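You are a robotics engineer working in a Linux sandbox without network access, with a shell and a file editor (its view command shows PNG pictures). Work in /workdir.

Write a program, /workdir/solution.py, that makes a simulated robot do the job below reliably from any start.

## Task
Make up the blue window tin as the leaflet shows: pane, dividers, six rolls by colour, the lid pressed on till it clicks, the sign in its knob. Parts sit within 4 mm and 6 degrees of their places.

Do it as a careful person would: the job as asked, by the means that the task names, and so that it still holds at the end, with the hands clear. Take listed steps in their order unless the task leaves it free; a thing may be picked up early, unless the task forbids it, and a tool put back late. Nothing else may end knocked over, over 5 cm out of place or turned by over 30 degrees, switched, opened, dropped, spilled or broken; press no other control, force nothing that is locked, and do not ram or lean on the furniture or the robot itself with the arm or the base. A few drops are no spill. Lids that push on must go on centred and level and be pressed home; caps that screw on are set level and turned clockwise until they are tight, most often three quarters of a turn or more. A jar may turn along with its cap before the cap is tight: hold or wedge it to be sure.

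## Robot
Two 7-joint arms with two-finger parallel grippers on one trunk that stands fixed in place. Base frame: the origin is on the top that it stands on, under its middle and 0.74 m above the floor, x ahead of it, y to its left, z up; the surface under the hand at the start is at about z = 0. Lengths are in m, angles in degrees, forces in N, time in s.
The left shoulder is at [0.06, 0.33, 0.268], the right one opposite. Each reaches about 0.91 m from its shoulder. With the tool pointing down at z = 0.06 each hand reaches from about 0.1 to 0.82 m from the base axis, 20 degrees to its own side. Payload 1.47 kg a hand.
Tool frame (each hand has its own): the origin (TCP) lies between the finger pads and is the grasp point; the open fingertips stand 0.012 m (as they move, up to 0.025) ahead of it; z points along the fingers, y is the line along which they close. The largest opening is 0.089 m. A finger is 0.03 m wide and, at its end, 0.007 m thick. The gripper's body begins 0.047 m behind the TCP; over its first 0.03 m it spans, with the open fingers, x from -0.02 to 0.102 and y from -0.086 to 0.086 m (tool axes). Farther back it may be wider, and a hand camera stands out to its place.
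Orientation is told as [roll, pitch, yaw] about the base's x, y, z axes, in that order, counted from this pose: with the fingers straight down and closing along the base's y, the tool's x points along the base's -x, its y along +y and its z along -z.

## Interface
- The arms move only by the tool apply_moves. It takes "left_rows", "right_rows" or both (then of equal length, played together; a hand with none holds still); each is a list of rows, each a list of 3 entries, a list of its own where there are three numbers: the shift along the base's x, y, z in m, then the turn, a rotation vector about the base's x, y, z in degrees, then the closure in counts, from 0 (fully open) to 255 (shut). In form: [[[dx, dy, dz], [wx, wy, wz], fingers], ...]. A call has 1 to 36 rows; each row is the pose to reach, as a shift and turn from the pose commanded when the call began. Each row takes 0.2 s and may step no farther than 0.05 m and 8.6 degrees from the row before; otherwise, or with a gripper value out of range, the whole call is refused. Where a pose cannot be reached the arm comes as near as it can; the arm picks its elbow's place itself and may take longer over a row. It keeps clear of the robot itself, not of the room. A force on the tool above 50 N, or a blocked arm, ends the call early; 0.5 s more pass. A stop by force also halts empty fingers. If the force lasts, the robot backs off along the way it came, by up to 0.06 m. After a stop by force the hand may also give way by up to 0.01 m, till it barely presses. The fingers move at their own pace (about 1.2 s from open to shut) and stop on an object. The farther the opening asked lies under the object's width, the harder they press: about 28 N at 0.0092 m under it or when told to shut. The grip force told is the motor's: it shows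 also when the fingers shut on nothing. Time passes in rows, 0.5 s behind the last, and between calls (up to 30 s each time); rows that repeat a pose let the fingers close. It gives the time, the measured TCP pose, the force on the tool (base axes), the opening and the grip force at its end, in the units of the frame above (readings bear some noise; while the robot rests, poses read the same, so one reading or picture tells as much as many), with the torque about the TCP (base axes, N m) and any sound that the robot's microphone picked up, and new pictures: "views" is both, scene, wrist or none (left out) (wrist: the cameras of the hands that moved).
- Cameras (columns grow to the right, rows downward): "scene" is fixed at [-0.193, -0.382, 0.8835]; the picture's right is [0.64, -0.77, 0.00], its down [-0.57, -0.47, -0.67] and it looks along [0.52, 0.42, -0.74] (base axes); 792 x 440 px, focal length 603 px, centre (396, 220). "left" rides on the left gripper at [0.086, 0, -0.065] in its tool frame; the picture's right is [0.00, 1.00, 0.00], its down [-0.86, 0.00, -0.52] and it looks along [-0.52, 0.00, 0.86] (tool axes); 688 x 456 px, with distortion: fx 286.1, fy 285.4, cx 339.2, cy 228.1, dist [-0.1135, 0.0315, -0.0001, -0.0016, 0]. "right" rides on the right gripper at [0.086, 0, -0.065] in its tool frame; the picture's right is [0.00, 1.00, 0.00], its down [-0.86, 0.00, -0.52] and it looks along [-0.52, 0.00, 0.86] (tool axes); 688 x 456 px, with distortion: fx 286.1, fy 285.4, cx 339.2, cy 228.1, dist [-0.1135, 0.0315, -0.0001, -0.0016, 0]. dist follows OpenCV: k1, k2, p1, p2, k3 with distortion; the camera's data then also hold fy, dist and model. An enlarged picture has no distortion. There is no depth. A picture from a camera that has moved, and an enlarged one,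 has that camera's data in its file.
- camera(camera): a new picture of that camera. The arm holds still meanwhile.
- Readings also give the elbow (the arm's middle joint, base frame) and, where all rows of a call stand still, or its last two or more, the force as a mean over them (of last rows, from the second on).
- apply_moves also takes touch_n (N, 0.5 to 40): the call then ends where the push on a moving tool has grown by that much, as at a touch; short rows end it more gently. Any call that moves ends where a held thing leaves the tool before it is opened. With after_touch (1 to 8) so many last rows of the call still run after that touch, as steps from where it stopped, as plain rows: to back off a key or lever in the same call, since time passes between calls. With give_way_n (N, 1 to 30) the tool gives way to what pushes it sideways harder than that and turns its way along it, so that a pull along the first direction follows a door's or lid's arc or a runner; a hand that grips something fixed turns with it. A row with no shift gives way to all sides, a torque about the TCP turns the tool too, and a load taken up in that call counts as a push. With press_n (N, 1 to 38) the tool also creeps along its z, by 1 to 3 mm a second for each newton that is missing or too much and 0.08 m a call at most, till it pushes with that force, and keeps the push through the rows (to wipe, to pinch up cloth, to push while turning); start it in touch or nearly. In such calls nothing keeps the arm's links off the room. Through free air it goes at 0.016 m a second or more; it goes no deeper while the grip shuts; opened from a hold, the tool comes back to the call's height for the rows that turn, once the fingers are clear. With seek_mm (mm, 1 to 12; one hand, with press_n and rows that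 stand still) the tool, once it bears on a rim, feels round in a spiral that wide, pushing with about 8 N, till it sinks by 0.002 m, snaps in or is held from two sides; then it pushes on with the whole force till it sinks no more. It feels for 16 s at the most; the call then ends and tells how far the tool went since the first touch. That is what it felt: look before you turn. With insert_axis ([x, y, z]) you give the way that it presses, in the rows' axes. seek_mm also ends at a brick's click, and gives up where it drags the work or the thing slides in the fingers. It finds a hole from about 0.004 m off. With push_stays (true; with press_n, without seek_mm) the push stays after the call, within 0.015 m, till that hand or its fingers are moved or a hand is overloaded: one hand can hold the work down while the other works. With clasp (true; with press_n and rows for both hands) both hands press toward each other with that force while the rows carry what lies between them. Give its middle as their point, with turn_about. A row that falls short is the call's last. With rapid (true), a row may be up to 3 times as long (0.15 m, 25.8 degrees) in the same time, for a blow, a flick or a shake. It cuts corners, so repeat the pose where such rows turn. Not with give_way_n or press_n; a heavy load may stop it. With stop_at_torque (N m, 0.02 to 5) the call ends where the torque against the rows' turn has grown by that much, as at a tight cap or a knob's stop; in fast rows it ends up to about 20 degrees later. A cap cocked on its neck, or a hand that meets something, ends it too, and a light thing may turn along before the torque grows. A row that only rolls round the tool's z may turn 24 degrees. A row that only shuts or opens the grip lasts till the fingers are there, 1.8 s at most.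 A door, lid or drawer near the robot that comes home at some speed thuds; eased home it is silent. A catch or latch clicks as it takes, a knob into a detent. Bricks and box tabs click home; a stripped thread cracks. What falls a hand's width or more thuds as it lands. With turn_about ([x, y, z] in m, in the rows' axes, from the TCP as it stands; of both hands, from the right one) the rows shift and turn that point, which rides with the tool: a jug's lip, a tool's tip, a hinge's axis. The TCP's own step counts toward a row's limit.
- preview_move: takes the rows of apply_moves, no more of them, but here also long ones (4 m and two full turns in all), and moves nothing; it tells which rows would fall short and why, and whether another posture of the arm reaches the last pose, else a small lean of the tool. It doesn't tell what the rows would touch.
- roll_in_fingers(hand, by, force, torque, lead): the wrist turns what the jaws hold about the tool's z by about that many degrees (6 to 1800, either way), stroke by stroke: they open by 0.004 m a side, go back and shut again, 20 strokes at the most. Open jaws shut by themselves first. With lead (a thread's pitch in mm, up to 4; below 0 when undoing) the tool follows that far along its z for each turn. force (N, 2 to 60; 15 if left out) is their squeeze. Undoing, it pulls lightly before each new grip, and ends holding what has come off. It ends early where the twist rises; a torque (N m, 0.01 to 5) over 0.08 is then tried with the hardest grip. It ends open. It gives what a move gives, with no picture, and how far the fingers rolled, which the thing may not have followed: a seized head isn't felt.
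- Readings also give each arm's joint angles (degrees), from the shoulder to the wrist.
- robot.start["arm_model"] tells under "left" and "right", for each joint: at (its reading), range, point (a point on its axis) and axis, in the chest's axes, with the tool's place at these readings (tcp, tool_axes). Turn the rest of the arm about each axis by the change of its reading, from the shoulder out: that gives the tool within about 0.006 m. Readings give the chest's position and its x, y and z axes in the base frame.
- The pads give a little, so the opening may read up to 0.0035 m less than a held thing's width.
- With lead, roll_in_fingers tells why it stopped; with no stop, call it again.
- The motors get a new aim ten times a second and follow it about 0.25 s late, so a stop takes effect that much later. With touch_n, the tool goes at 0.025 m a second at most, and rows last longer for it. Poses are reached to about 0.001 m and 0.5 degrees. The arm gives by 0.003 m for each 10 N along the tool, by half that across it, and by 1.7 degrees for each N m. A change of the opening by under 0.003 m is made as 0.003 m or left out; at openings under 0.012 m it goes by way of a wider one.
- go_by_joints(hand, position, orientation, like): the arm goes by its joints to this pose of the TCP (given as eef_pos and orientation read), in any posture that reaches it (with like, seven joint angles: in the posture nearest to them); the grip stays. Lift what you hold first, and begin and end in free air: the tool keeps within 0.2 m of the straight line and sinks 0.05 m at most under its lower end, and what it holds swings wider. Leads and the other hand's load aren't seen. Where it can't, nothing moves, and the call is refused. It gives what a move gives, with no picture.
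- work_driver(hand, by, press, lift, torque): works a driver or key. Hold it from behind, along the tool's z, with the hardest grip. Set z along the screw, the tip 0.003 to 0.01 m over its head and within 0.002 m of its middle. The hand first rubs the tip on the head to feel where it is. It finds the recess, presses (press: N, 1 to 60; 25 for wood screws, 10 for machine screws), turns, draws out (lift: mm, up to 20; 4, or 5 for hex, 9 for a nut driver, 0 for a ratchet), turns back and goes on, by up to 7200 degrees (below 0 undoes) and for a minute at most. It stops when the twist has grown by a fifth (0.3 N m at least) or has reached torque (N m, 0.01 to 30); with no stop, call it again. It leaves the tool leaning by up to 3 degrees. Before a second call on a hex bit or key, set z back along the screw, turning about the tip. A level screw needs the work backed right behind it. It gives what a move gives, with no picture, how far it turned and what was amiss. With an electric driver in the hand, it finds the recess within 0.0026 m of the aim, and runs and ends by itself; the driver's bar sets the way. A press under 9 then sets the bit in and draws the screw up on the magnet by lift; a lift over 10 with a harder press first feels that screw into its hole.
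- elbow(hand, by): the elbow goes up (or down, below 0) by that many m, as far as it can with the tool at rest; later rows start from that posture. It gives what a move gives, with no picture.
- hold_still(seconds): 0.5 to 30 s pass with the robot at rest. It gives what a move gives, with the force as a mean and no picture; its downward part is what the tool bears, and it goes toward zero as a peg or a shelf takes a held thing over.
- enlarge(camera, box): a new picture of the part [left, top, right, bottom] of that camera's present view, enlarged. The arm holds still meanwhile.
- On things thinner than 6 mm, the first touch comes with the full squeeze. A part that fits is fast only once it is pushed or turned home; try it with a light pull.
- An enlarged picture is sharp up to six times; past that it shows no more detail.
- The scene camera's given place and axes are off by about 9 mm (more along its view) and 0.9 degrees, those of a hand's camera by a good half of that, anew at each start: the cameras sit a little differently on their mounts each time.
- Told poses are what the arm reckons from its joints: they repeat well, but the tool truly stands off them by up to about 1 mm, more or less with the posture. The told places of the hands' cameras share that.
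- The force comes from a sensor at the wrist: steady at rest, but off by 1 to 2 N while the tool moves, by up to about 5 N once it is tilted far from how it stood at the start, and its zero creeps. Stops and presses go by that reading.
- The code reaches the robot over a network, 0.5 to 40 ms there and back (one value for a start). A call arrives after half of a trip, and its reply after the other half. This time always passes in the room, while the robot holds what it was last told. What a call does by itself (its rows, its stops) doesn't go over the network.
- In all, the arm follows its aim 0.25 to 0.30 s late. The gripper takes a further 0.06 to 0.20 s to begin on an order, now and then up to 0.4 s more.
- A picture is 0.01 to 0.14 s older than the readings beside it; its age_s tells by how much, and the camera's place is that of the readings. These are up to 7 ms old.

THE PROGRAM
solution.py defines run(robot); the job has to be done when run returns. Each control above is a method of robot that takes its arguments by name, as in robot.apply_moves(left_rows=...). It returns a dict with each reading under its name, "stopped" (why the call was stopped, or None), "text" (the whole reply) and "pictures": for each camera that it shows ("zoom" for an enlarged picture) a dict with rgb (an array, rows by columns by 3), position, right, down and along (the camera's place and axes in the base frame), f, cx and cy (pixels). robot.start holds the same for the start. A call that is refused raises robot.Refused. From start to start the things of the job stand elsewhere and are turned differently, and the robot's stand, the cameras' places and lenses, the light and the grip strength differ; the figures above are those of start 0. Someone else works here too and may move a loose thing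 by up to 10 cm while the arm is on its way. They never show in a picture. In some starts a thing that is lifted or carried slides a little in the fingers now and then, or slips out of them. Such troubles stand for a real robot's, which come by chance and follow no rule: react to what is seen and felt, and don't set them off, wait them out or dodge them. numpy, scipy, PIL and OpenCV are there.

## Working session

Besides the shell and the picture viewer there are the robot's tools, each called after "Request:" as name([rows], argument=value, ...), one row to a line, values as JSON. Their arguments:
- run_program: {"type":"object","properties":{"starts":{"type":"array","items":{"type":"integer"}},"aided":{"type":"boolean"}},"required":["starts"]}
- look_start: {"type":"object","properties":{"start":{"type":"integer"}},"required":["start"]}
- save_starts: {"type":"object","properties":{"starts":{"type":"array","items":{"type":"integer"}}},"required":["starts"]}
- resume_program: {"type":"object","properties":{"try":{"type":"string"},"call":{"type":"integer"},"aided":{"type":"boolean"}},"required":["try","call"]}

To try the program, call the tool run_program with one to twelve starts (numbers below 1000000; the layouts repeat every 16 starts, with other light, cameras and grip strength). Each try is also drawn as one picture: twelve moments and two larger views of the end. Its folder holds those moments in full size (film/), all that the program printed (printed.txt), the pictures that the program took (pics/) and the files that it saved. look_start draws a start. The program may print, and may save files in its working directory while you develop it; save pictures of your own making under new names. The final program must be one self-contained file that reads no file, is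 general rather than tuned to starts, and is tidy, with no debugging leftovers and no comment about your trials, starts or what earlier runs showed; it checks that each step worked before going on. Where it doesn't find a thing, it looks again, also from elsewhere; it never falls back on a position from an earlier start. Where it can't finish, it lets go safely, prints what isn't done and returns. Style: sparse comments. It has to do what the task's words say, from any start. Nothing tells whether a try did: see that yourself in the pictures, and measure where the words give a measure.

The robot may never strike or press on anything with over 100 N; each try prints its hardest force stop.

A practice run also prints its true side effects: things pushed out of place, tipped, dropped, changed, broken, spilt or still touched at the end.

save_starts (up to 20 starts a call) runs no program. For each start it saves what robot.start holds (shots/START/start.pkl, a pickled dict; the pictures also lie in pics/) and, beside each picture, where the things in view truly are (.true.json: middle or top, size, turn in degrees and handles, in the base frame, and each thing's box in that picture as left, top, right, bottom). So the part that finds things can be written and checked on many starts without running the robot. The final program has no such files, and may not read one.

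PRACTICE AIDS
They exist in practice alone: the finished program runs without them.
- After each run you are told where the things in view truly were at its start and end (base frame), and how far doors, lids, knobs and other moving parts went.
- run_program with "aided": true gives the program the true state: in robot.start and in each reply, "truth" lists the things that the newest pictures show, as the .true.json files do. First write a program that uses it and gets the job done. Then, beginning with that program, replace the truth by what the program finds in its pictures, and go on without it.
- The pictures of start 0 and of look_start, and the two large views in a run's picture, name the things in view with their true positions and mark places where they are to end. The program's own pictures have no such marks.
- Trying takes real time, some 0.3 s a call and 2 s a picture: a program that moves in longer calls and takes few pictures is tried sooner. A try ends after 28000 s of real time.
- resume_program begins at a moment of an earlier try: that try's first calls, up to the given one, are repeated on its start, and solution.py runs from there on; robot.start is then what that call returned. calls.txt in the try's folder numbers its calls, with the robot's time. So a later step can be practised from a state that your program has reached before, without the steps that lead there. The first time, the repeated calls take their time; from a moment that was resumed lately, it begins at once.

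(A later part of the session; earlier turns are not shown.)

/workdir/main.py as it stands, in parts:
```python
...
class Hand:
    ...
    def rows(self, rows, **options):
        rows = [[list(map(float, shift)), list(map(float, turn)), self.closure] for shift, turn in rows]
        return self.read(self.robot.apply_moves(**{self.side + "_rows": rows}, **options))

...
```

```bash
cd /workdir; for s in 356 358 360; do echo == $s; grep -v "calibrate\|review\|check:\|recover\|find_parts\|tin_in_place" runs/034_start$s/log.txt | sed -E 's/\[[0-9., ]{25,}\] \[/[/; s/apply_moves //; s/stopped in row [0-9]+ \(\w+ hand\)//' | cut -c1-170; done
```

```text
== 356
     0 MODE plates
     5   #1 go_by_joints left [299.4 430.2 399.5] F [-0.2, 0.0, 0.0] w 0.0888 head pan, tilt: [-3.3, 62.6]
    10   #2 go_by_joints right [419.4 -319.5 370.0] F [-0.1, 0.0, 0.2] w 0.0888 head pan, tilt: [-3.3, 62.6]
    11   #3 hold_still right [419.4 -319.5 370.2] F [0.0, 0.1, 0.0] w 0.0888 head pan, tilt: [-3.3, 62.6]
    14   #5 go_by_joints right [459.7 -359.8 369.6] F [-0.1, -0.3, -0.2] w 0.0888 head pan, tilt: [-3.3, 62.6]
    15   #6 hold_still right [459.8 -359.8 369.7] F [0.0, -0.3, -0.2] w 0.0888 head pan, tilt: [-3.3, 62.6]
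    17   #8 go_by_joints right [460.2 -100.0 370.0] F [-0.2, -0.3, -0.2] w 0.0888 head pan, tilt: [-3.3, 62.6]
    18   #9 hold_still right [460.3 -100.2 370.1] F [-0.1, -0.4, -0.2] w 0.0888 head pan, tilt: [-3.3, 62.6]
    21   #11 go_by_joints right [419.8 -239.9 369.8] F [0.1, 0.2, 0.0] w 0.0888 head pan, tilt: [-3.3, 62.6]
    22   #12 hold_still right [420.0 -240.1 369.8] F [0.2, 0.0, 0.0] w 0.0888 head pan, tilt: [-3.3, 62.6]
    26   #14 go_by_joints right [299.9 -330.1 399.9] F [0.0, 0.2, 0.1] w 0.0888 head pan, tilt: [-3.3, 62.6]
    29   #15 go_by_joints left [340.4 159.8 369.9] F [-0.3, 0.3, -0.1] w 0.0888 head pan, tilt: [-3.3, 62.6]
    30   #16 hold_still right [300.0 -330.1 399.9] F [-0.1, 0.2, 0.1] w 0.0888 head pan, tilt: [-3.3, 62.6]
    33   #18 go_by_joints left [379.6 139.5 370.0] F [-0.4, 0.2, -0.2] w 0.0888 head pan, tilt: [-3.3, 62.6]
    34   #19 hold_still right [300.0 -330.1 399.9] F [0.0, 0.3, 0.1] w 0.0888 head pan, tilt: [-3.3, 62.6]
    36   #21 go_by_joints left [379.6 400.2 369.7] F [-0.2, -0.1, -0.2] w 0.0888 head pan, tilt: [-3.3, 62.6]
    37   #22 hold_still right [300.0 -330.0 399.9] F [-0.1, 0.3, 0.2] w 0.0888 head pan, tilt: [-3.3, 62.6]
    40   #24 go_by_joints left [340.2 360.2 370.0] F [0.0, 0.0, -0.2] w 0.0888 head pan, tilt: [-3.3, 62.6]
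    41   #25 hold_still right [300.0 -330.1 399.9] F [-0.1, 0.3, 0.2] w 0.0888 head pan, tilt: [-3.3, 62.6]
    48   #27 go_by_joints left [289.9 62.1 337.2] F [-0.4, 0.2, -0.4] w 0.0888 head pan, tilt: [-3.3, 62.6]
    49   #28 hold_still right [299.9 -330.1 399.9] F [-0.1, 0.2, 0.1] w 0.0888 head pan, tilt: [-3.3, 62.6]
    52   #30 go_by_joints left [272.2 -93.3 268.7] F [-0.1, 0.5, -0.2] w 0.0888 head pan, tilt: [-3.3, 62.6]
    52   #31 hold_still right [300.0 -330.1 399.9] F [0.0, 0.1, 0.2] w 0.0888 head pan, tilt: [-3.3, 62.6]
    54   #33 go_by_joints left [299.9 -93.7 234.2] F [0.1, 0.1, -0.3] w 0.0888 head pan, tilt: [-3.3, 62.6]
    55   #34 go_by_joints left [221.3 -93.7 234.7] F [-0.4, -0.1, 0.1] w 0.0888 head pan, tilt: [-3.3, 62.6]
    56   #35 hold_still right [300.0 -330.1 399.9] F [-0.1, 0.2, 0.2] w 0.0888 head pan, tilt: [-3.3, 62.6]
    58   #37 go_by_joints left [299.6 -93.8 234.8] F [-0.4, 0.1, -0.7] w 0.0888 head pan, tilt: [-3.3, 62.6]
    61   #38 go_by_joints left [299.5 -78.9 268.3] F [-0.4, 0.2, -0.3] w 0.0888 head pan, tilt: [-3.3, 62.6]
    63   #39 go_by_joints left [152.4 -79.2 269.0] F [-0.3, -0.2, -0.3] w 0.0888 head pan, tilt: [-3.3, 62.6]
    64   #40 hold_still right [300.0 -330.1 399.9] F [-0.1, 0.2, 0.2] w 0.0888 head pan, tilt: [-3.3, 62.6]
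    66   #42 go_by_joints left [298.2 -79.3 269.4] F [0.1, 0.2, -0.3] w 0.0888 head pan, tilt: [-3.3, 62.6]
    71   #43 go_by_joints left [300.0 342.6 400.2] F [0.0, -0.3, -0.4] w 0.0888 head pan, tilt: [-3.3, 62.6]
    77   #44 go_by_joints right [299.9 -59.9 234.1] F [0.1, 0.0, 0.3] w 0.0888 head pan, tilt: [-3.3, 62.6]
    78   #45 go_by_joints right [157.0 -60.2 234.1] F [0.0, 0.2, 0.2] w 0.0888 head pan, tilt: [-3.3, 62.6]
    79   #46 hold_still right [157.1 -60.3 234.0] F [0.0, 0.2, 0.1] w 0.0888 head pan, tilt: [-3.3, 62.6]
    80   #48 go_by_joints right [300.3 -59.9 233.5] F [-0.2, -0.2, 0.0] w 0.0888 head pan, tilt: [-3.3, 62.6]
    83   #49 go_by_joints right [300.3 40.7 268.4] F [0.0, 0.1, 0.0] w 0.0888 head pan, tilt: [-3.3, 62.6]
    84   #50 go_by_joints right [194.2 40.7 268.7] F [0.1, 0.0, 0.1] w 0.0888 head pan, tilt: [-3.3, 62.6]
    85   #51 hold_still right [194.2 40.8 268.7] F [0.1, 0.0, 0.1] w 0.0888 head pan, tilt: [-3.3, 62.6]
    87   #53 go_by_joints right [298.5 41.0 268.9] F [-0.1, 0.2, 0.1] w 0.0888 head pan, tilt: [-3.3, 62.6]
    90   #54 go_by_joints right [300.5 -14.6 234.8] F [-0.1, 0.2, -0.1] w 0.0888 head pan, tilt: [-3.3, 62.6]
    91   #55 go_by_joints right [265.3 -14.8 234.5] F [0.0, 0.1, 0.0] w 0.0888 head pan, tilt: [-3.3, 62.6]
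    92   #56 hold_still right [265.7 -14.7 234.6] F [0.0, 0.2, 0.1] w 0.0888 head pan, tilt: [-3.3, 62.6]
    93   #58 go_by_joints right [300.5 -14.9 234.9] F [0.1, 0.2, 0.1] w 0.0888 head pan, tilt: [-3.3, 62.6]
    95   #59 go_by_joints right [300.1 -104.1 268.7] F [0.0, 0.4, 0.2] w 0.0888 head pan, tilt: [-3.3, 62.6]
    96   #60 go_by_joints right [254.3 -104.2 268.9] F [0.0, 0.2, 0.0] w 0.0888 head pan, tilt: [-3.3, 62.6]
    97   #61 hold_still right [254.7 -104.1 269.0] F [0.0, 0.1, 0.1] w 0.0888 head pan, tilt: [-3.3, 62.6]
   112   #63 go_by_joints right [300.5 -104.1 268.9] F [-0.1, 0.1, 0.2] w 0.0888 head pan, tilt: [-3.3, 62.6]
   114   #64 go_by_joints right [299.6 -417.1 400.4] F [-0.1, 0.1, 0.2] w 0.0888 head pan, tilt: [-3.3, 62.6]
   116   #65 go_by_joints left [299.8 9.3 234.3] F [-0.1, 0.3, -0.2] w 0.0888 head pan, tilt: [-3.3, 62.6]
   117   #66 go_by_joints left [247.8 9.6 234.8] F [-0.2, 0.2, -0.2] w 0.0888 head pan, tilt: [-3.3, 62.6]
   118   #67 hold_still right [299.9 -416.8 400.2] F [-0.1, 0.2, 0.3] w 0.0888 head pan, tilt: [-3.3, 62.6]
   120   #69 go_by_joints left [301.1 9.4 234.8] F [-0.2, 0.0, -0.2] w 0.0888 head pan, tilt: [-3.3, 62.6]
   122   #70 go_by_joints left [300.0 -111.5 268.5] F [0.1, 0.0, -0.5] w 0.0888 head pan, tilt: [-3.3, 62.6]
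   124   #71 go_by_joints left [242.3 -111.2 268.6] F [-0.5, -0.1, -0.1] w 0.0888 head pan, tilt: [-3.3, 62.6]
   124   #72 hold_still right [299.9 -416.8 400.2] F [-0.1, 0.1, 0.2] w 0.0888 head pan, tilt: [-3.3, 62.6]
   126   #74 go_by_joints left [300.7 -110.8 267.8] F [-0.3, 0.1, -0.4] w 0.0888 head pan, tilt: [-3.3, 62.6]
   128   #75 go_by_joints left [299.9 -69.1 234.9] F [-0.2, -0.1, 0.1] w 0.0888 head pan, tilt: [-3.3, 62.6]
   129   #76 go_by_joints left [161.4 -68.9 234.3] F [-0.2, 0.1, -0.1] w 0.0888 head pan, tilt: [-3.3, 62.6]
   130   #77 hold_still right [300.0 -416.8 400.2] F [0.0, 0.2, 0.2] w 0.0888 head pan, tilt: [-3.3, 62.6]
   132   #79 go_by_joints left [298.5 -69.1 234.5] F [0.1, 0.3, -0.2] w 0.0888 head pan, tilt: [-3.3, 62.6]
   138   #80 go_by_joints left [374.3 357.9 232.5] F [-0.6, 0.1, -0.4] w 0.0888 head pan, tilt: [-3.3, 62.6]
   139   #81 hold_still right [300.0 -416.8 400.2] F [-0.1, 0.2, 0.3] w 0.0888 head pan, tilt: [-3.3, 62.6]
   142   #83 go_by_joints left [479.5 298.7 266.4] F [-0.4, 0.5, -0.6] w 0.0888 head pan, tilt: [-3.3, 62.6]
   143   #84 hold_still right [299.9 -416.8 400.2] F [-0.2, 0.2, 0.2] w 0.0888 head pan, tilt: [-3.3, 62.6]
   146   #86 go_by_joints left [366.5 256.2 233.2] F [-0.1, 0.1, -0.2] w 0.0888 head pan, tilt: [-3.3, 62.6]
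   147   #87 hold_still right [300.0 -416.8 400.2] F [-0.1, 0.2, 0.3] w 0.0888 head pan, tilt: [-3.3, 62.6]
   147 inspect:pane #88 left [399.4 305.2 8.5][0.0 0.0 92.2] vs truth [0.2 -0.5 0.5] tilt 0
   148   #89 go_by_joints left [399.8 305.5 240.3] F [0.1, 0.1, -0.2] w 0.0888 head pan, tilt: [-3.3, 62.6]
   150   #90 left [399.6 304.7 240.0] F [-0.2, 0.3, -0.3] w 0.0221 head pan, tilt: [-3.3, 62.6]
   155   #91 left [398.8 305.1 142.2] F [-0.5, 0.2, -0.4] w 0.0221 head pan, tilt: [-3.3, 62.6]
   156   #92 hold_still right [299.9 -416.8 400.2] F [-0.1, 0.2, 0.3] w 0.0888 head pan, tilt: [-3.3, 62.6]
   161   #94 left [400.1 305.0 97.3] F [-0.5, 0.0, -0.6] w 0.0221 head pan, tilt: [-3.3, 62.6]
   163   #95 left [400.2 305.0 97.3] F [-0.5, -0.2, -0.3] w 0.0029 head pan, tilt: [-3.3, 62.6]
   164   #96 left [400.2 305.0 97.3] F [-0.6, 0.0, -0.3] w 0.0029 head pan, tilt: [-3.3, 62.6]
   165   #97 left [399.1 305.0 240.1] F [0.0, 0.1, -0.8] w 0.0029 head pan, tilt: [-3.3, 62.6]
   165 pick:pane #97 left [0.96] cost 2 tilt 0 0.0029 
   166   #98 left [400.4 304.8 226.2] F [0.3, 0.2, -0.7] w 0.0029 head pan, tilt: [-3.3, 62.6]
   168   #99 left [399.5 304.9 226.0] F [-0.1, 0.3, -0.4] w 0.0149 head pan, tilt: [-3.3, 62.6] | heard: thud
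   170   #100 left [399.5 304.9 226.0] F [0.0, 0.2, -0.3] w 0.0149 head pan, tilt: [-3.3, 62.6]
   171   #101 left [399.5 304.9 225.9] F [-0.1, 0.3, -0.3] w 0.0 head pan, tilt: [-3.3, 62.6]
   171 DROP pane 6 [399.5 304.9 225.9][178.1 5.1 -87.7]
   172   #102 left [399.5 304.9 226.0] F [0.0, 0.2, -0.3] w 0.0 head pan, tilt: [-3.3, 62.6]
   174   #103 left [399.5 304.9 226.0] F [0.2, 0.2, -0.3] w 0.01 head pan, tilt: [-3.3, 62.6]
   174   #104 left [400.0 304.8 239.8] F [-0.1, 0.3, -0.5] w 0.01 head pan, tilt: [-3.3, 62.6]
   178   #105 go_by_joints left [300.0 342.2 399.7] F [-0.3, 0.4, -0.7] w 0.01 head pan, tilt: [-3.3, 62.6]
   181   #106 left [300.1 342.2 399.6] F [0.0, 0.6, -0.6] w 0.0888 head pan, tilt: [-3.3, 62.6]
   183   #107 go_by_joints right [369.9 -345.4 370.3] F [-0.2, 0.1, 0.3] w 0.0888 head pan, tilt: [-3.3, 62.6]
   184   #108 hold_still right [369.9 -345.4 370.3] F [-0.2, -0.1, 0.2] w 0.0888 head pan, tilt: [-3.3, 62.6]
   187   #110 go_by_joints right [409.9 -385.1 370.5] F [-0.1, -0.3, 0.0] w 0.0888 head pan, tilt: [-3.3, 62.6]
   188   #111 hold_still right [409.8 -385.2 370.4] F [0.0, -0.2, 0.0] w 0.0888 head pan, tilt: [-3.3, 62.6]
   191   #113 go_by_joints right [410.1 -125.8 369.5] F [-0.2, -0.3, 0.0] w 0.0888 head pan, tilt: [-3.3, 62.6]
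   192   #114 hold_still right [410.1 -125.7 369.4] F [0.0, -0.3, 0.0] w 0.0888 head pan, tilt: [-3.3, 62.6]
   196   #116 go_by_joints right [370.5 -264.7 369.9] F [-0.2, 0.1, 0.1] w 0.0888 head pan, tilt: [-3.3, 62.6]
   197   #117 hold_still right [370.5 -264.8 369.9] F [-0.1, 0.1, 0.1] w 0.0888 head pan, tilt: [-3.3, 62.6]
   200   #119 go_by_joints right [299.8 -417.3 400.2] F [-0.1, 0.1, 0.0] w 0.0888 head pan, tilt: [-3.3, 62.6]
   204   #120 go_by_joints left [290.3 184.9 370.2] F [-0.2, 0.2, -0.5] w 0.0888 head pan, tilt: [-3.3, 62.6]
   205   #121 hold_still right [300.0 -417.2 400.2] F [-0.3, 0.1, -0.1] w 0.0888 head pan, tilt: [-3.3, 62.6]
   208   #123 go_by_joints left [330.2 164.6 370.3] F [-0.9, 0.1, -0.4] w 0.0888 head pan, tilt: [-3.3, 62.6]
   209   #124 hold_still right [300.0 -417.3 400.2] F [-0.3, 0.0, -0.1] w 0.0888 head pan, tilt: [-3.3, 62.6]
   211   #126 go_by_joints left [330.4 425.2 370.5] F [-0.3, -0.1, -0.4] w 0.0888 head pan, tilt: [-3.3, 62.6]
   212   #127 hold_still right [300.0 -417.2 400.2] F [-0.2, 0.1, -0.1] w 0.0888 head pan, tilt: [-3.3, 62.6]
   215   #129 go_by_joints left [290.0 384.9 370.9] F [0.0, 0.2, -0.3] w 0.0888 head pan, tilt: [-3.3, 62.6]
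   216   #130 hold_still right [300.0 -417.3 400.2] F [-0.3, 0.1, 0.0] w 0.0888 head pan, tilt: [-3.3, 62.6]
   235   #132 go_by_joints left [374.0 357.8 214.3] F [0.0, 0.4, -0.3] w 0.0888 head pan, tilt: [-3.3, 62.6]
   236   #133 hold_still right [300.0 -417.2 400.2] F [-0.3, 0.0, -0.1] w 0.0888 head pan, tilt: [-3.3, 62.6]
   238   #135 go_by_joints left [464.5 351.3 248.6] F [-0.2, -0.2, -0.4] w 0.0888 head pan, tilt: [-3.3, 62.6]
   239   #136 hold_still right [300.0 -417.2 400.2] F [-0.3, 0.0, 0.0] w 0.0888 head pan, tilt: [-3.3, 62.6]
   241   #138 go_by_joints left [442.2 263.1 214.7] F [-0.4, 0.4, -0.6] w 0.0888 head pan, tilt: [-3.3, 62.6]
   242   #139 hold_still right [300.0 -417.2 400.2] F [-0.3, 0.1, -0.1] w 0.0888 head pan, tilt: [-3.3, 62.6]
   245   #141 go_by_joints left [354.9 238.6 248.5] F [-0.3, 0.2, -0.3] w 0.0888 head pan, tilt: [-3.3, 62.6]
   246   #142 hold_still right [300.0 -417.2 400.2] F [-0.4, 0.1, -0.1] w 0.0888 head pan, tilt: [-3.3, 62.6]
   246 find_fallen:pane #143 [412.6 310.2 10.8][96.4 -0.1 92.2] vs truth [-0.1 0.1 0.3] tilt 96
   262   #144 go_by_joints left [299.8 341.7 400.0] F [-0.5, 0.0, -0.3] w 0.0888 head pan, tilt: [-3.3, 62.6]
   268   #145 go_by_joints right [300.3 -60.4 234.5] F [-0.1, 0.1, -0.1] w 0.0888 head pan, tilt: [-3.3, 62.6]
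   269   #146 go_by_joints right [155.7 -61.0 234.0] F [-0.3, 0.0, 0.0] w 0.0888 head pan, tilt: [-3.3, 62.6]
   270   #147 hold_still right [156.0 -60.7 234.4] F [-0.1, 0.1, -0.1] w 0.0888 head pan, tilt: [-3.3, 62.6]
   272   #149 go_by_joints right [299.3 -61.1 234.4] F [-0.1, 0.0, -0.2] w 0.0888 head pan, tilt: [-3.3, 62.6]
   276   #150 go_by_joints right [299.6 33.0 268.3] F [-0.1, 0.2, 0.0] w 0.0888 head pan, tilt: [-3.3, 62.6]
   277   #151 go_by_joints right [246.9 33.2 268.7] F [0.0, 0.1, -0.1] w 0.0888 head pan, tilt: [-3.3, 62.6]
   278   #152 hold_still right [246.9 33.2 268.6] F [-0.2, 0.1, -0.2] w 0.0888 head pan, tilt: [-3.3, 62.6]
   279   #154 go_by_joints right [300.7 32.5 268.2] F [-0.2, -0.1, -0.4] w 0.0888 head pan, tilt: [-3.3, 62.6]
   282   #155 go_by_joints right [299.8 -87.9 235.1] F [0.0, 0.2, -0.2] w 0.0888 head pan, tilt: [-3.3, 62.6]
   283   #156 go_by_joints right [242.1 -88.1 234.2] F [-0.2, 0.1, -0.1] w 0.0888 head pan, tilt: [-3.3, 62.6]
   284   #157 hold_still right [242.6 -88.1 234.3] F [-0.2, 0.2, -0.1] w 0.0888 head pan, tilt: [-3.3, 62.6]
   285   #159 right [242.6 -88.1 240.2] F [-0.2, 0.1, -0.2] w 0.0888 head pan, tilt: [-3.3, 62.6]
   286   #160 go_by_joints right [300.4 -87.8 240.3] F [-0.3, 0.1, 0.0] w 0.0888 head pan, tilt: [-3.3, 62.6]
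   288   #161 go_by_joints right [299.8 -417.6 400.6] F [-0.2, 0.2, -0.2] w 0.0888 head pan, tilt: [-3.3, 62.6]
   290   #162 go_by_joints left [427.5 364.0 180.4] F [-0.5, -0.2, -0.4] w 0.0888 head pan, tilt: [-3.3, 62.6]
   291   #163 hold_still right [300.2 -417.3 400.5] F [-0.1, 0.2, -0.2] w 0.0888 head pan, tilt: [-3.3, 62.6]
   294   #165 go_by_joints left [515.9 305.3 214.5] F [-0.4, 0.0, -0.2] w 0.0888 head pan, tilt: [-3.3, 62.6]
   295   #166 hold_still right [300.2 -417.3 400.5] F [-0.1, 0.3, 0.0] w 0.0888 head pan, tilt: [-3.3, 62.6]
   298   #168 go_by_joints left [422.9 262.2 180.5] F [-0.3, 0.0, -0.8] w 0.0888 head pan, tilt: [-3.3, 62.6]
   299   #169 hold_still right [300.2 -417.3 400.5] F [-0.2, 0.3, -0.1] w 0.0888 head pan, tilt: [-3.3, 62.6]
   299 inspect:pane #170 left [412.5 310.7 11.1][96.2 0.0 92.3] vs truth [0.4 0.6 0.1] tilt 96
   305   #171 go_by_joints left [446.7 206.7 239.9] F [-0.3, -0.1, -0.3] w 0.0888 head pan, tilt: [-3.3, 62.6]
   308   #172 left [446.7 206.8 239.8] F [-0.3, -0.1, -0.3] w 0.0 head pan, tilt: [-3.3, 62.6]
   314   #173 left [446.7 206.5 90.2] F [-0.1, -0.2, -0.2] w 0.0 head pan, tilt: [-3.3, 62.6]
   321   #174 left [446.8 206.5 36.2] F [-0.3, 0.0, -0.1] w 0.0 head pan, tilt: [-3.3, 62.6]
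   324   #175 left [446.5 206.6 30.8] F [-0.1, 0.0, -0.5] w 0.0 head pan, tilt: [-3.3, 62.6]
   331   #176 left [444.4 256.5 30.1] F [-0.2, 0.2, -0.3] w 0.0 head pan, tilt: [-3.3, 62.6]
   333   #177 left [444.7 256.5 40.8] F [-0.1, 0.3, -0.3] w 0.0 head pan, tilt: [-3.3, 62.6]
   335   #178 left [444.5 256.7 200.5] F [-0.2, 0.4, -0.5] w 0.0 head pan, tilt: [-3.3, 62.6]
< truncated lines 145-308 >
...ll right [241.7 -87.2 234.6] F [0.0, -0.1, 0.2] w 0.0888 head pan, tilt: [-3.3, 62.6]
   715   #373 right [241.5 -87.1 239.7] F [0.0, -0.3, 0.3] w 0.0888 head pan, tilt: [-3.3, 62.6]
   716   #374 go_by_joints right [300.7 -86.8 239.7] F [0.1, -0.2, 0.5] w 0.0888 head pan, tilt: [-3.3, 62.6]
   718   #375 go_by_joints right [299.5 -417.0 400.1] F [-0.1, -0.1, 0.3] w 0.0888 head pan, tilt: [-3.3, 62.6]
   720   #376 go_by_joints left [301.4 358.2 205.2] F [-0.3, -0.6, -0.8] w 0.0883 head pan, tilt: [-3.3, 62.6]
   721   #377 hold_still right [299.9 -416.7 399.9] F [0.0, -0.1, 0.1] w 0.0888 head pan, tilt: [-3.3, 62.6]
   724   #379 go_by_joints left [404.7 296.0 240.0] F [-0.8, -0.1, -0.6] w 0.0883 head pan, tilt: [-3.3, 62.6]
   725   #380 hold_still right [299.9 -416.7 399.9] F [-0.1, -0.1, 0.2] w 0.0888 head pan, tilt: [-3.3, 62.6]
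   728   #382 go_by_joints left [290.7 256.1 205.1] F [-0.4, 0.2, -0.5] w 0.0883 head pan, tilt: [-3.3, 62.6]
   729   #383 hold_still right [299.9 -416.7 399.9] F [0.0, -0.1, 0.3] w 0.0888 head pan, tilt: [-3.3, 62.6]
   729 inspect:long_divider #384 left [351.6 304.9 22.9][-72.4 0.1 92.0] vs truth [1.0 0.6 -0.1] tilt 70
   731   #385 go_by_joints left [337.0 256.2 239.7] F [-0.5, -0.1, -0.5] w 0.0883 head pan, tilt: [-3.3, 62.6]
   732   #386 left [337.0 256.2 239.7] F [-0.5, 0.0, -0.3] w 0.0643 head pan, tilt: [-3.3, 62.6]
   738   #387 left [337.1 256.2 116.3] F [-0.4, 0.0, -0.4] w 0.0643 head pan, tilt: [-3.3, 62.6]
   739   #388 hold_still right [299.9 -416.7 399.9] F [-0.1, -0.2, 0.3] w 0.0888 head pan, tilt: [-3.3, 62.6]
   744   #390 left [332.8 256.2 79.2] F [-0.4, 0.2, 0.1] w 0.0648 head pan, tilt: [-3.3, 62.6] | : touch
   745   #391 left [336.8 256.2 116.0] F [-0.8, -0.1, -0.6] w 0.0643 head pan, tilt: [-3.3, 62.6]
   745 TROUBLE #391 pick:long_divider the hand met something beside the long divider [0.73]
   746   #392 left [336.8 256.2 115.9] F [-0.7, -0.1, -0.5] w 0.0744 head pan, tilt: [-3.3, 62.6]
   748   #393 left [336.7 256.5 239.7] F [-0.3, 0.1, -0.9] w 0.0744 head pan, tilt: [-3.3, 62.6]
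   752   #394 go_by_joints left [300.2 342.9 400.1] F [-0.8, -0.1, -0.6] w 0.0744 head pan, tilt: [-3.3, 62.6]
   754   #395 left [300.2 342.8 400.1] F [-0.8, -0.1, -0.3] w 0.0883 head pan, tilt: [-3.3, 62.6]
   759   #396 go_by_joints right [299.8 -59.6 234.7] F [-0.1, -0.2, 0.5] w 0.0888 head pan, tilt: [-3.3, 62.6]
   760   #397 go_by_joints right [156.0 -59.6 234.6] F [-0.1, 0.0, 0.5] w 0.0888 head pan, tilt: [-3.3, 62.6]
   762   #398 hold_still right [156.5 -59.5 234.5] F [-0.1, 0.0, 0.4] w 0.0888 head pan, tilt: [-3.3, 62.6]
   764   #400 go_by_joints right [299.8 -59.3 234.5] F [-0.2, 0.0, 0.4] w 0.0888 head pan, tilt: [-3.3, 62.6]
   767   #401 go_by_joints right [299.5 33.4 268.9] F [0.0, -0.1, 0.3] w 0.0888 head pan, tilt: [-3.3, 62.6]
   769   #402 go_by_joints right [247.7 34.0 268.6] F [-0.1, 0.0, 0.5] w 0.0888 head pan, tilt: [-3.3, 62.6]
   770   #403 hold_still right [247.6 34.0 268.6] F [-0.1, 0.0, 0.4] w 0.0888 head pan, tilt: [-3.3, 62.6]
   772   #405 go_by_joints right [300.0 33.8 269.1] F [0.0, 0.0, 0.3] w 0.0888 head pan, tilt: [-3.3, 62.6]
   775   #406 go_by_joints right [299.1 -86.9 234.2] F [-0.2, 0.1, 0.4] w 0.0888 head pan, tilt: [-3.3, 62.6]
   776   #407 go_by_joints right [243.5 -86.4 234.7] F [-0.2, -0.1, 0.5] w 0.0888 head pan, tilt: [-3.3, 62.6]
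   777   #408 hold_still right [243.5 -86.4 234.7] F [-0.1, -0.1, 0.4] w 0.0888 head pan, tilt: [-3.3, 62.6]
   778   #410 right [243.4 -86.4 239.7] F [0.0, 0.1, 0.3] w 0.0888 head pan, tilt: [-3.3, 62.6]
   779   #411 go_by_joints right [300.9 -86.5 240.1] F [-0.1, -0.4, 0.2] w 0.0888 head pan, tilt: [-3.3, 62.6]
   781   #412 go_by_joints right [299.9 -417.4 400.7] F [-0.2, -0.2, 0.4] w 0.0888 head pan, tilt: [-3.3, 62.6]
   783   #413 go_by_joints left [300.2 357.8 205.5] F [-0.6, -0.1, -0.6] w 0.0883 head pan, tilt: [-3.3, 62.6]
   784   #414 hold_still right [300.0 -417.2 399.7] F [-0.1, -0.2, 0.2] w 0.0888 head pan, tilt: [-3.3, 62.6]
   787   #416 go_by_joints left [404.5 295.6 239.8] F [-0.1, 0.0, -0.6] w 0.0883 head pan, tilt: [-3.3, 62.6]
   788   #417 hold_still right [300.0 -417.2 399.7] F [-0.1, 0.0, 0.3] w 0.0888 head pan, tilt: [-3.3, 62.6]
   791   #419 go_by_joints left [290.0 255.8 205.5] F [-0.5, 0.0, -0.9] w 0.0883 head pan, tilt: [-3.3, 62.6]
   792   #420 hold_still right [300.0 -417.1 399.7] F [-0.1, -0.1, 0.3] w 0.0888 head pan, tilt: [-3.3, 62.6]
   792 inspect:long_divider #421 left [351.6 304.7 22.6][-71.8 0.3 91.9] vs truth [0.9 0.6 -0.2] tilt 70
   797   #422 go_by_joints left [338.4 256.3 240.1] F [-0.7, 0.0, -0.5] w 0.0883 head pan, tilt: [-3.3, 62.6]
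   799   #423 left [338.4 256.3 240.0] F [-0.7, 0.0, -0.6] w 0.0643 head pan, tilt: [-3.3, 62.6]
   804   #424 left [337.9 256.3 116.9] F [-0.4, 0.0, -0.6] w 0.0643 head pan, tilt: [-3.3, 62.6]
   806   #425 hold_still right [300.0 -417.2 399.7] F [0.0, 0.0, 0.3] w 0.0888 head pan, tilt: [-3.3, 62.6]
   810   #427 left [332.6 256.3 78.6] F [-0.8, 0.0, 1.3] w 0.0648 head pan, tilt: [-3.3, 62.6] | : touch
   812   #428 left [337.8 256.4 116.6] F [-0.1, 0.1, -0.9] w 0.0643 head pan, tilt: [-3.3, 62.6]
   812 TROUBLE #428 pick:long_divider the hand met something beside the long divider [0.79]
   813   #429 left [337.8 256.4 116.6] F [0.1, 0.1, -0.9] w 0.0744 head pan, tilt: [-3.3, 62.6]
   814   #430 left [337.5 256.7 240.0] F [-0.5, 0.1, -0.7] w 0.0748 head pan, tilt: [-3.3, 62.6]
   816   #431 go_by_joints left [300.2 342.9 400.3] F [-0.7, 0.1, -0.9] w 0.0744 head pan, tilt: [-3.3, 62.6]
   818   #432 left [300.3 342.8 400.3] F [-0.6, 0.3, -0.3] w 0.0883 head pan, tilt: [-3.3, 62.6]
   823   #433 go_by_joints right [300.0 -59.2 234.6] F [0.0, 0.0, 0.6] w 0.0888 head pan, tilt: [-3.3, 62.6]
   824   #434 go_by_joints right [156.6 -60.1 234.5] F [0.1, 0.0, 0.1] w 0.0888 head pan, tilt: [-3.3, 62.6]
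   825   #435 hold_still right [156.6 -60.1 234.5] F [0.0, 0.0, 0.3] w 0.0888 head pan, tilt: [-3.3, 62.6]
   827   #437 go_by_joints right [299.1 -59.9 234.5] F [-0.2, 0.0, 0.2] w 0.0888 head pan, tilt: [-3.3, 62.6]
   832   #438 go_by_joints right [300.5 33.5 268.5] F [0.0, -0.1, 0.4] w 0.0888 head pan, tilt: [-3.3, 62.6]
   833   #439 go_by_joints right [247.2 33.9 268.9] F [0.1, 0.1, 0.5] w 0.0888 head pan, tilt: [-3.3, 62.6]
   834   #440 hold_still right [247.7 33.8 268.7] F [0.1, 0.2, 0.4] w 0.0888 head pan, tilt: [-3.3, 62.6]
   835   #442 go_by_joints right [300.2 33.7 268.9] F [0.0, 0.1, 0.4] w 0.0888 head pan, tilt: [-3.3, 62.6]
   838   #443 go_by_joints right [300.6 -86.6 234.3] F [0.1, 0.1, 0.4] w 0.0888 head pan, tilt: [-3.3, 62.6]
   838   #444 go_by_joints right [242.8 -86.8 234.5] F [0.0, -0.1, 0.4] w 0.0888 head pan, tilt: [-3.3, 62.6]
   839   #445 hold_still right [243.3 -86.7 234.6] F [0.1, 0.0, 0.4] w 0.0888 head pan, tilt: [-3.3, 62.6]
   840   #447 right [243.0 -87.0 239.7] F [-0.1, 0.2, 0.4] w 0.0888 head pan, tilt: [-3.3, 62.6]
   841   #448 go_by_joints right [300.7 -87.0 239.4] F [-0.1, 0.4, 0.3] w 0.0888 head pan, tilt: [-3.3, 62.6]
   843   #449 go_by_joints right [299.7 -417.7 400.2] F [0.0, 0.0, 0.3] w 0.0888 head pan, tilt: [-3.3, 62.6]
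   845   #450 go_by_joints left [300.9 357.4 205.8] F [-0.6, 0.3, -0.8] w 0.0883 head pan, tilt: [-3.3, 62.6]
   846   #451 hold_still right [300.4 -417.0 400.1] F [0.0, 0.0, 0.4] w 0.0888 head pan, tilt: [-3.3, 62.6]
   849   #453 go_by_joints left [404.5 296.2 239.8] F [-0.7, -0.1, -0.8] w 0.0883 head pan, tilt: [-3.3, 62.6]
   850   #454 hold_still right [300.4 -417.0 400.1] F [0.1, 0.0, 0.4] w 0.0888 head pan, tilt: [-3.3, 62.6]
   853   #456 go_by_joints left [290.3 256.1 206.2] F [-0.7, -0.1, -0.9] w 0.0883 head pan, tilt: [-3.3, 62.6]
   854   #457 hold_still right [300.4 -417.0 400.1] F [0.1, -0.1, 0.3] w 0.0888 head pan, tilt: [-3.3, 62.6]
   854 inspect:long_divider #458 left [351.7 304.9 22.7][-71.8 0.0 92.0] vs truth [0.9 0.5 -0.3] tilt 70
   859   #459 go_by_joints left [334.6 352.3 240.0] F [-0.4, 0.0, -1.0] w 0.0883 head pan, tilt: [-3.3, 62.6]
   861   #460 left [334.6 352.4 240.0] F [-0.2, -0.2, -1.0] w 0.0643 head pan, tilt: [-3.3, 62.6]
   866   #461 left [334.2 352.7 116.8] F [-0.6, 0.0, -0.8] w 0.0643 head pan, tilt: [-3.3, 62.6]
   867   #462 hold_still right [300.4 -417.0 400.1] F [0.0, -0.1, 0.4] w 0.0888 head pan, tilt: [-3.3, 62.6]
   872   #464 left [330.0 352.4 78.7] F [-0.3, -0.1, 1.1] w 0.0648 head pan, tilt: [-3.3, 62.6] | : touch
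   873   #465 left [334.6 351.9 116.9] F [-0.3, -0.3, -0.7] w 0.0643 head pan, tilt: [-3.3, 62.6]
   873 TROUBLE #465 pick:long_divider the hand met something beside the long divider [0.73]
   875   #466 left [334.3 352.0 116.5] F [-0.5, -0.3, -0.8] w 0.0744 head pan, tilt: [-3.3, 62.6]
   877   #467 left [334.2 351.9 239.9] F [-0.6, 0.0, -0.7] w 0.0744 head pan, tilt: [-3.3, 62.6]
   878   #468 go_by_joints left [299.6 342.4 400.4] F [-1.0, 0.1, -1.2] w 0.0744 head pan, tilt: [-3.3, 62.6]
   880   #469 left [299.7 342.4 400.3] F [-1.1, -0.2, -1.1] w 0.0883 head pan, tilt: [-3.3, 62.6]
   885   #470 go_by_joints right [299.6 -59.1 234.6] F [0.0, -0.2, 0.4] w 0.0888 head pan, tilt: [-3.3, 62.6]
   886   #471 go_by_joints right [155.9 -59.8 234.7] F [0.2, 0.0, 0.8] w 0.0888 head pan, tilt: [-3.3, 62.6]
   887   #472 hold_still right [156.6 -59.6 234.7] F [0.1, -0.1, 0.4] w 0.0888 head pan, tilt: [-3.3, 62.6]
   889   #474 go_by_joints right [299.0 -59.3 234.2] F [0.0, 0.0, 0.4] w 0.0888 head pan, tilt: [-3.3, 62.6]
   893   #475 go_by_joints right [298.9 34.0 268.2] F [0.1, 0.0, 0.5] w 0.0888 head pan, tilt: [-3.3, 62.6]
   895   #476 go_by_joints right [247.6 34.1 268.4] F [0.1, -0.1, 0.4] w 0.0888 head pan, tilt: [-3.3, 62.6]
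   896   #477 hold_still right [247.5 34.1 268.4] F [0.1, 0.1, 0.4] w 0.0888 head pan, tilt: [-3.3, 62.6]
   897   #479 go_by_joints right [300.5 34.0 268.4] F [0.2, 0.0, 0.3] w 0.0888 head pan, tilt: [-3.3, 62.6]
   900   #480 go_by_joints right [300.6 -87.2 234.3] F [0.0, -0.1, 0.3] w 0.0888 head pan, tilt: [-3.3, 62.6]
   900   #481 go_by_joints right [242.9 -86.8 234.4] F [0.2, -0.1, 0.2] w 0.0888 head pan, tilt: [-3.3, 62.6]
   901   #482 hold_still right [243.3 -86.8 234.6] F [0.1, 0.0, 0.3] w 0.0888 head pan, tilt: [-3.3, 62.6]
   901 RESULT [('pane', 2, True), ('long divider', 5, False), ('short divider', 0, False)]
   902   #484 right [243.2 -86.8 239.6] F [-0.1, 0.0, 0.3] w 0.0888 head pan, tilt: [-3.3, 62.6]
   904   #485 go_by_joints right [299.7 -86.9 239.3] F [0.1, 0.1, 0.5] w 0.0888 head pan, tilt: [-3.3, 62.6]
   907   #486 go_by_joints right [300.2 -416.5 399.7] F [0.1, 0.2, 0.5] w 0.0888 head pan, tilt: [-3.3, 62.6]
   907 END mem 474 [('pane', 2), ('long divider', 5), ('short divider', 0), ('short divider', 0), ('white roll', 0), ('white roll', 0), ('pink roll', 0), ('pink roll', 0)
== 358
     0 MODE plates
   143 inspect:pane #88 left [402.6 314.2 8.3][0.0 0.0 99.4] vs truth [0.0 -0.7 0.3] tilt 0
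   162 pick:pane #97 left [1.0] cost 1 tilt 0 0.0029 
   164   #99 left [402.3 314.2 230.2] F [0.1, 0.3, 0.1] w 0.0148 heard: thud
   168 DROP pane 4 [402.3 314.2 230.1][-178.0 -3.3 -80.6]
   236 find_fallen:pane #142 [404.1 310.8 22.2][-51.0 -0.1 99.5] vs truth [0.4 -0.5 0.4] tilt 50
   282 inspect:pane #166 left [404.1 310.5 21.7][-50.7 -0.1 99.5] vs truth [0.1 -0.2 0.1] tilt 50
   299   #172 left [322.4 286.6 91.1] F [-0.4, 0.7, -1.2] w 0.022 : touch
   300 TROUBLE #173 pick:pane the hand met something beside the pane [0.75]
   338 inspect:pane #200 left [404.1 310.6 21.8][-50.6 -0.1 99.5] vs truth [0.2 -0.4 0.2] tilt 50
   359 pick:pane #209 left [0.81] cost 89 tilt 63 0.0029 
   390   #218 left [155.6 -21.8 102.4] F [0.3, 1.1, -0.4] w 0.0029 : touch
   390 lower #218 [-0.6 0.4 0.9][0.1 -0.0 0.0]
   430 inspect:long_divider #246 left [353.3 305.9 9.7][-4.6 -0.2 99.3] vs truth [0.4 -0.3 1.6] tilt 5
   450 pick:long_divider #255 left [0.95] cost 1 tilt 5 0.0029 
   452   #257 left [348.2 305.3 220.2] F [0.0, 0.4, -0.3] w 0.0148 heard: thud
   456 DROP long divider 3 [348.1 305.3 220.1][-173.7 2.4 -80.6]
   523 find_fallen:long_divider #301 [301.8 299.1 37.3][104.9 -0.1 99.4] vs truth [-0.5 -1.7 0.9] tilt 70
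   574 inspect:long_divider #328 left [352.1 306.6 15.1][-66.6 2.7 99.4] vs truth [-0.5 5.9 -0.9] tilt 70
   623 nudge:long_divider #346 
   637 inspect:long_divider #355 left [396.7 313.9 22.9][-70.7 0.4 97.3] vs truth [0.6 -0.3 -0.5] tilt 69
   665   #361 left [336.3 306.5 63.8] F [-0.3, 0.1, -0.5] w 0.0 : touch
   682 nudge:long_divider #373 
   697 inspect:long_divider #382 left [407.2 314.7 22.9][-71.1 0.3 95.4] vs truth [1.2 0.0 0.1] tilt 69
   716   #388 left [384.5 410.3 68.5] F [0.2, 0.1, -1.2] w 0.0648 : touch
   717 TROUBLE #389 pick:long_divider the hand met something beside the long divider [0.7]
   759 inspect:long_divider #419 left [406.3 314.7 22.8][-71.1 0.5 95.5] vs truth [1.2 0.1 -0.0] tilt 69
   781 TROUBLE #427 pick:long_divider the long divider is askew or not alone in the fingers [0.77]
   828 inspect:long_divider #457 left [405.8 314.1 23.1][-71.5 0.4 95.4] vs truth [0.7 0.1 0.6] tilt 69
   848 TROUBLE #465 pick:long_divider the long divider is askew or not alone in the fingers [0.75]
   879 RESULT [('pane', 3, True), ('long divider', 5, False), ('short divider', 0, False)]
   884 END mem 460 [('pane', 3), ('long divider', 5), ('short divider', 0), ('short divider', 0), ('white roll', 0), ('white roll', 0), ('pink roll', 0), ('pink roll', 0)
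== 360
     0 MODE plates
   142 inspect:pane #79 left [484.8 168.9 8.2][0.0 0.0 90.7] vs truth [-0.1 0.2 0.2] tilt 0
   161 pick:pane #88 left [1.0] cost 2 tilt 0 0.0028 
   167 DROP pane 5 [485.3 169.0 224.6][176.5 4.2 -89.4]
   242 find_fallen:pane #134 [482.4 174.2 21.7][78.4 -0.0 90.9] vs truth [-0.2 -0.7 -0.6] tilt 78
   292 inspect:pane #158 left [482.1 174.2 21.7][78.2 -0.1 90.9] vs truth [-0.2 -0.5 -0.9] tilt 78
   312   #164 left [526.2 222.1 43.8] F [1.0, 0.1, 6.1] w 0.0732 : the held thing left the tool
   313 TROUBLE #165 pick:pane the pane is not in the fingers [0.94]
   386 find_fallen:pane #207 [481.8 173.3 21.6][78.3 -0.2 91.0] vs truth [-1.0 -0.8 -0.2] tilt 79
   434 inspect:pane #231 left [481.6 173.8 22.1][78.7 -0.1 90.9] vs truth [-0.5 -0.5 -0.3] tilt 79
   455 TROUBLE #238 pick:pane the pane is not in the fingers [0.95]
   531 find_fallen:pane #280 [481.3 172.7 21.8][78.8 -0.0 91.0] vs truth [-0.5 -1.0 -0.7] tilt 79
   580 inspect:pane #304 left [481.5 173.3 22.1][79.0 -0.0 91.0] vs truth [0.0 -0.9 -0.5] tilt 79
   600 TROUBLE #311 pick:pane the pane is not in the fingers [0.94]
   672 find_fallen:pane #353 [481.3 172.4 21.8][78.9 -0.0 91.1] vs truth [-0.8 -1.0 -0.7] tilt 79
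   672 RESULT [('pane', 5, False), ('long divider', 0, False), ('short divider', 0, False)]
   689 END mem 470 [('pane', 5), ('long divider', 0), ('short divider', 0), ('short divider', 0), ('white roll', 0), ('white roll', 0), ('pink roll', 0), ('pink roll', 0)
```

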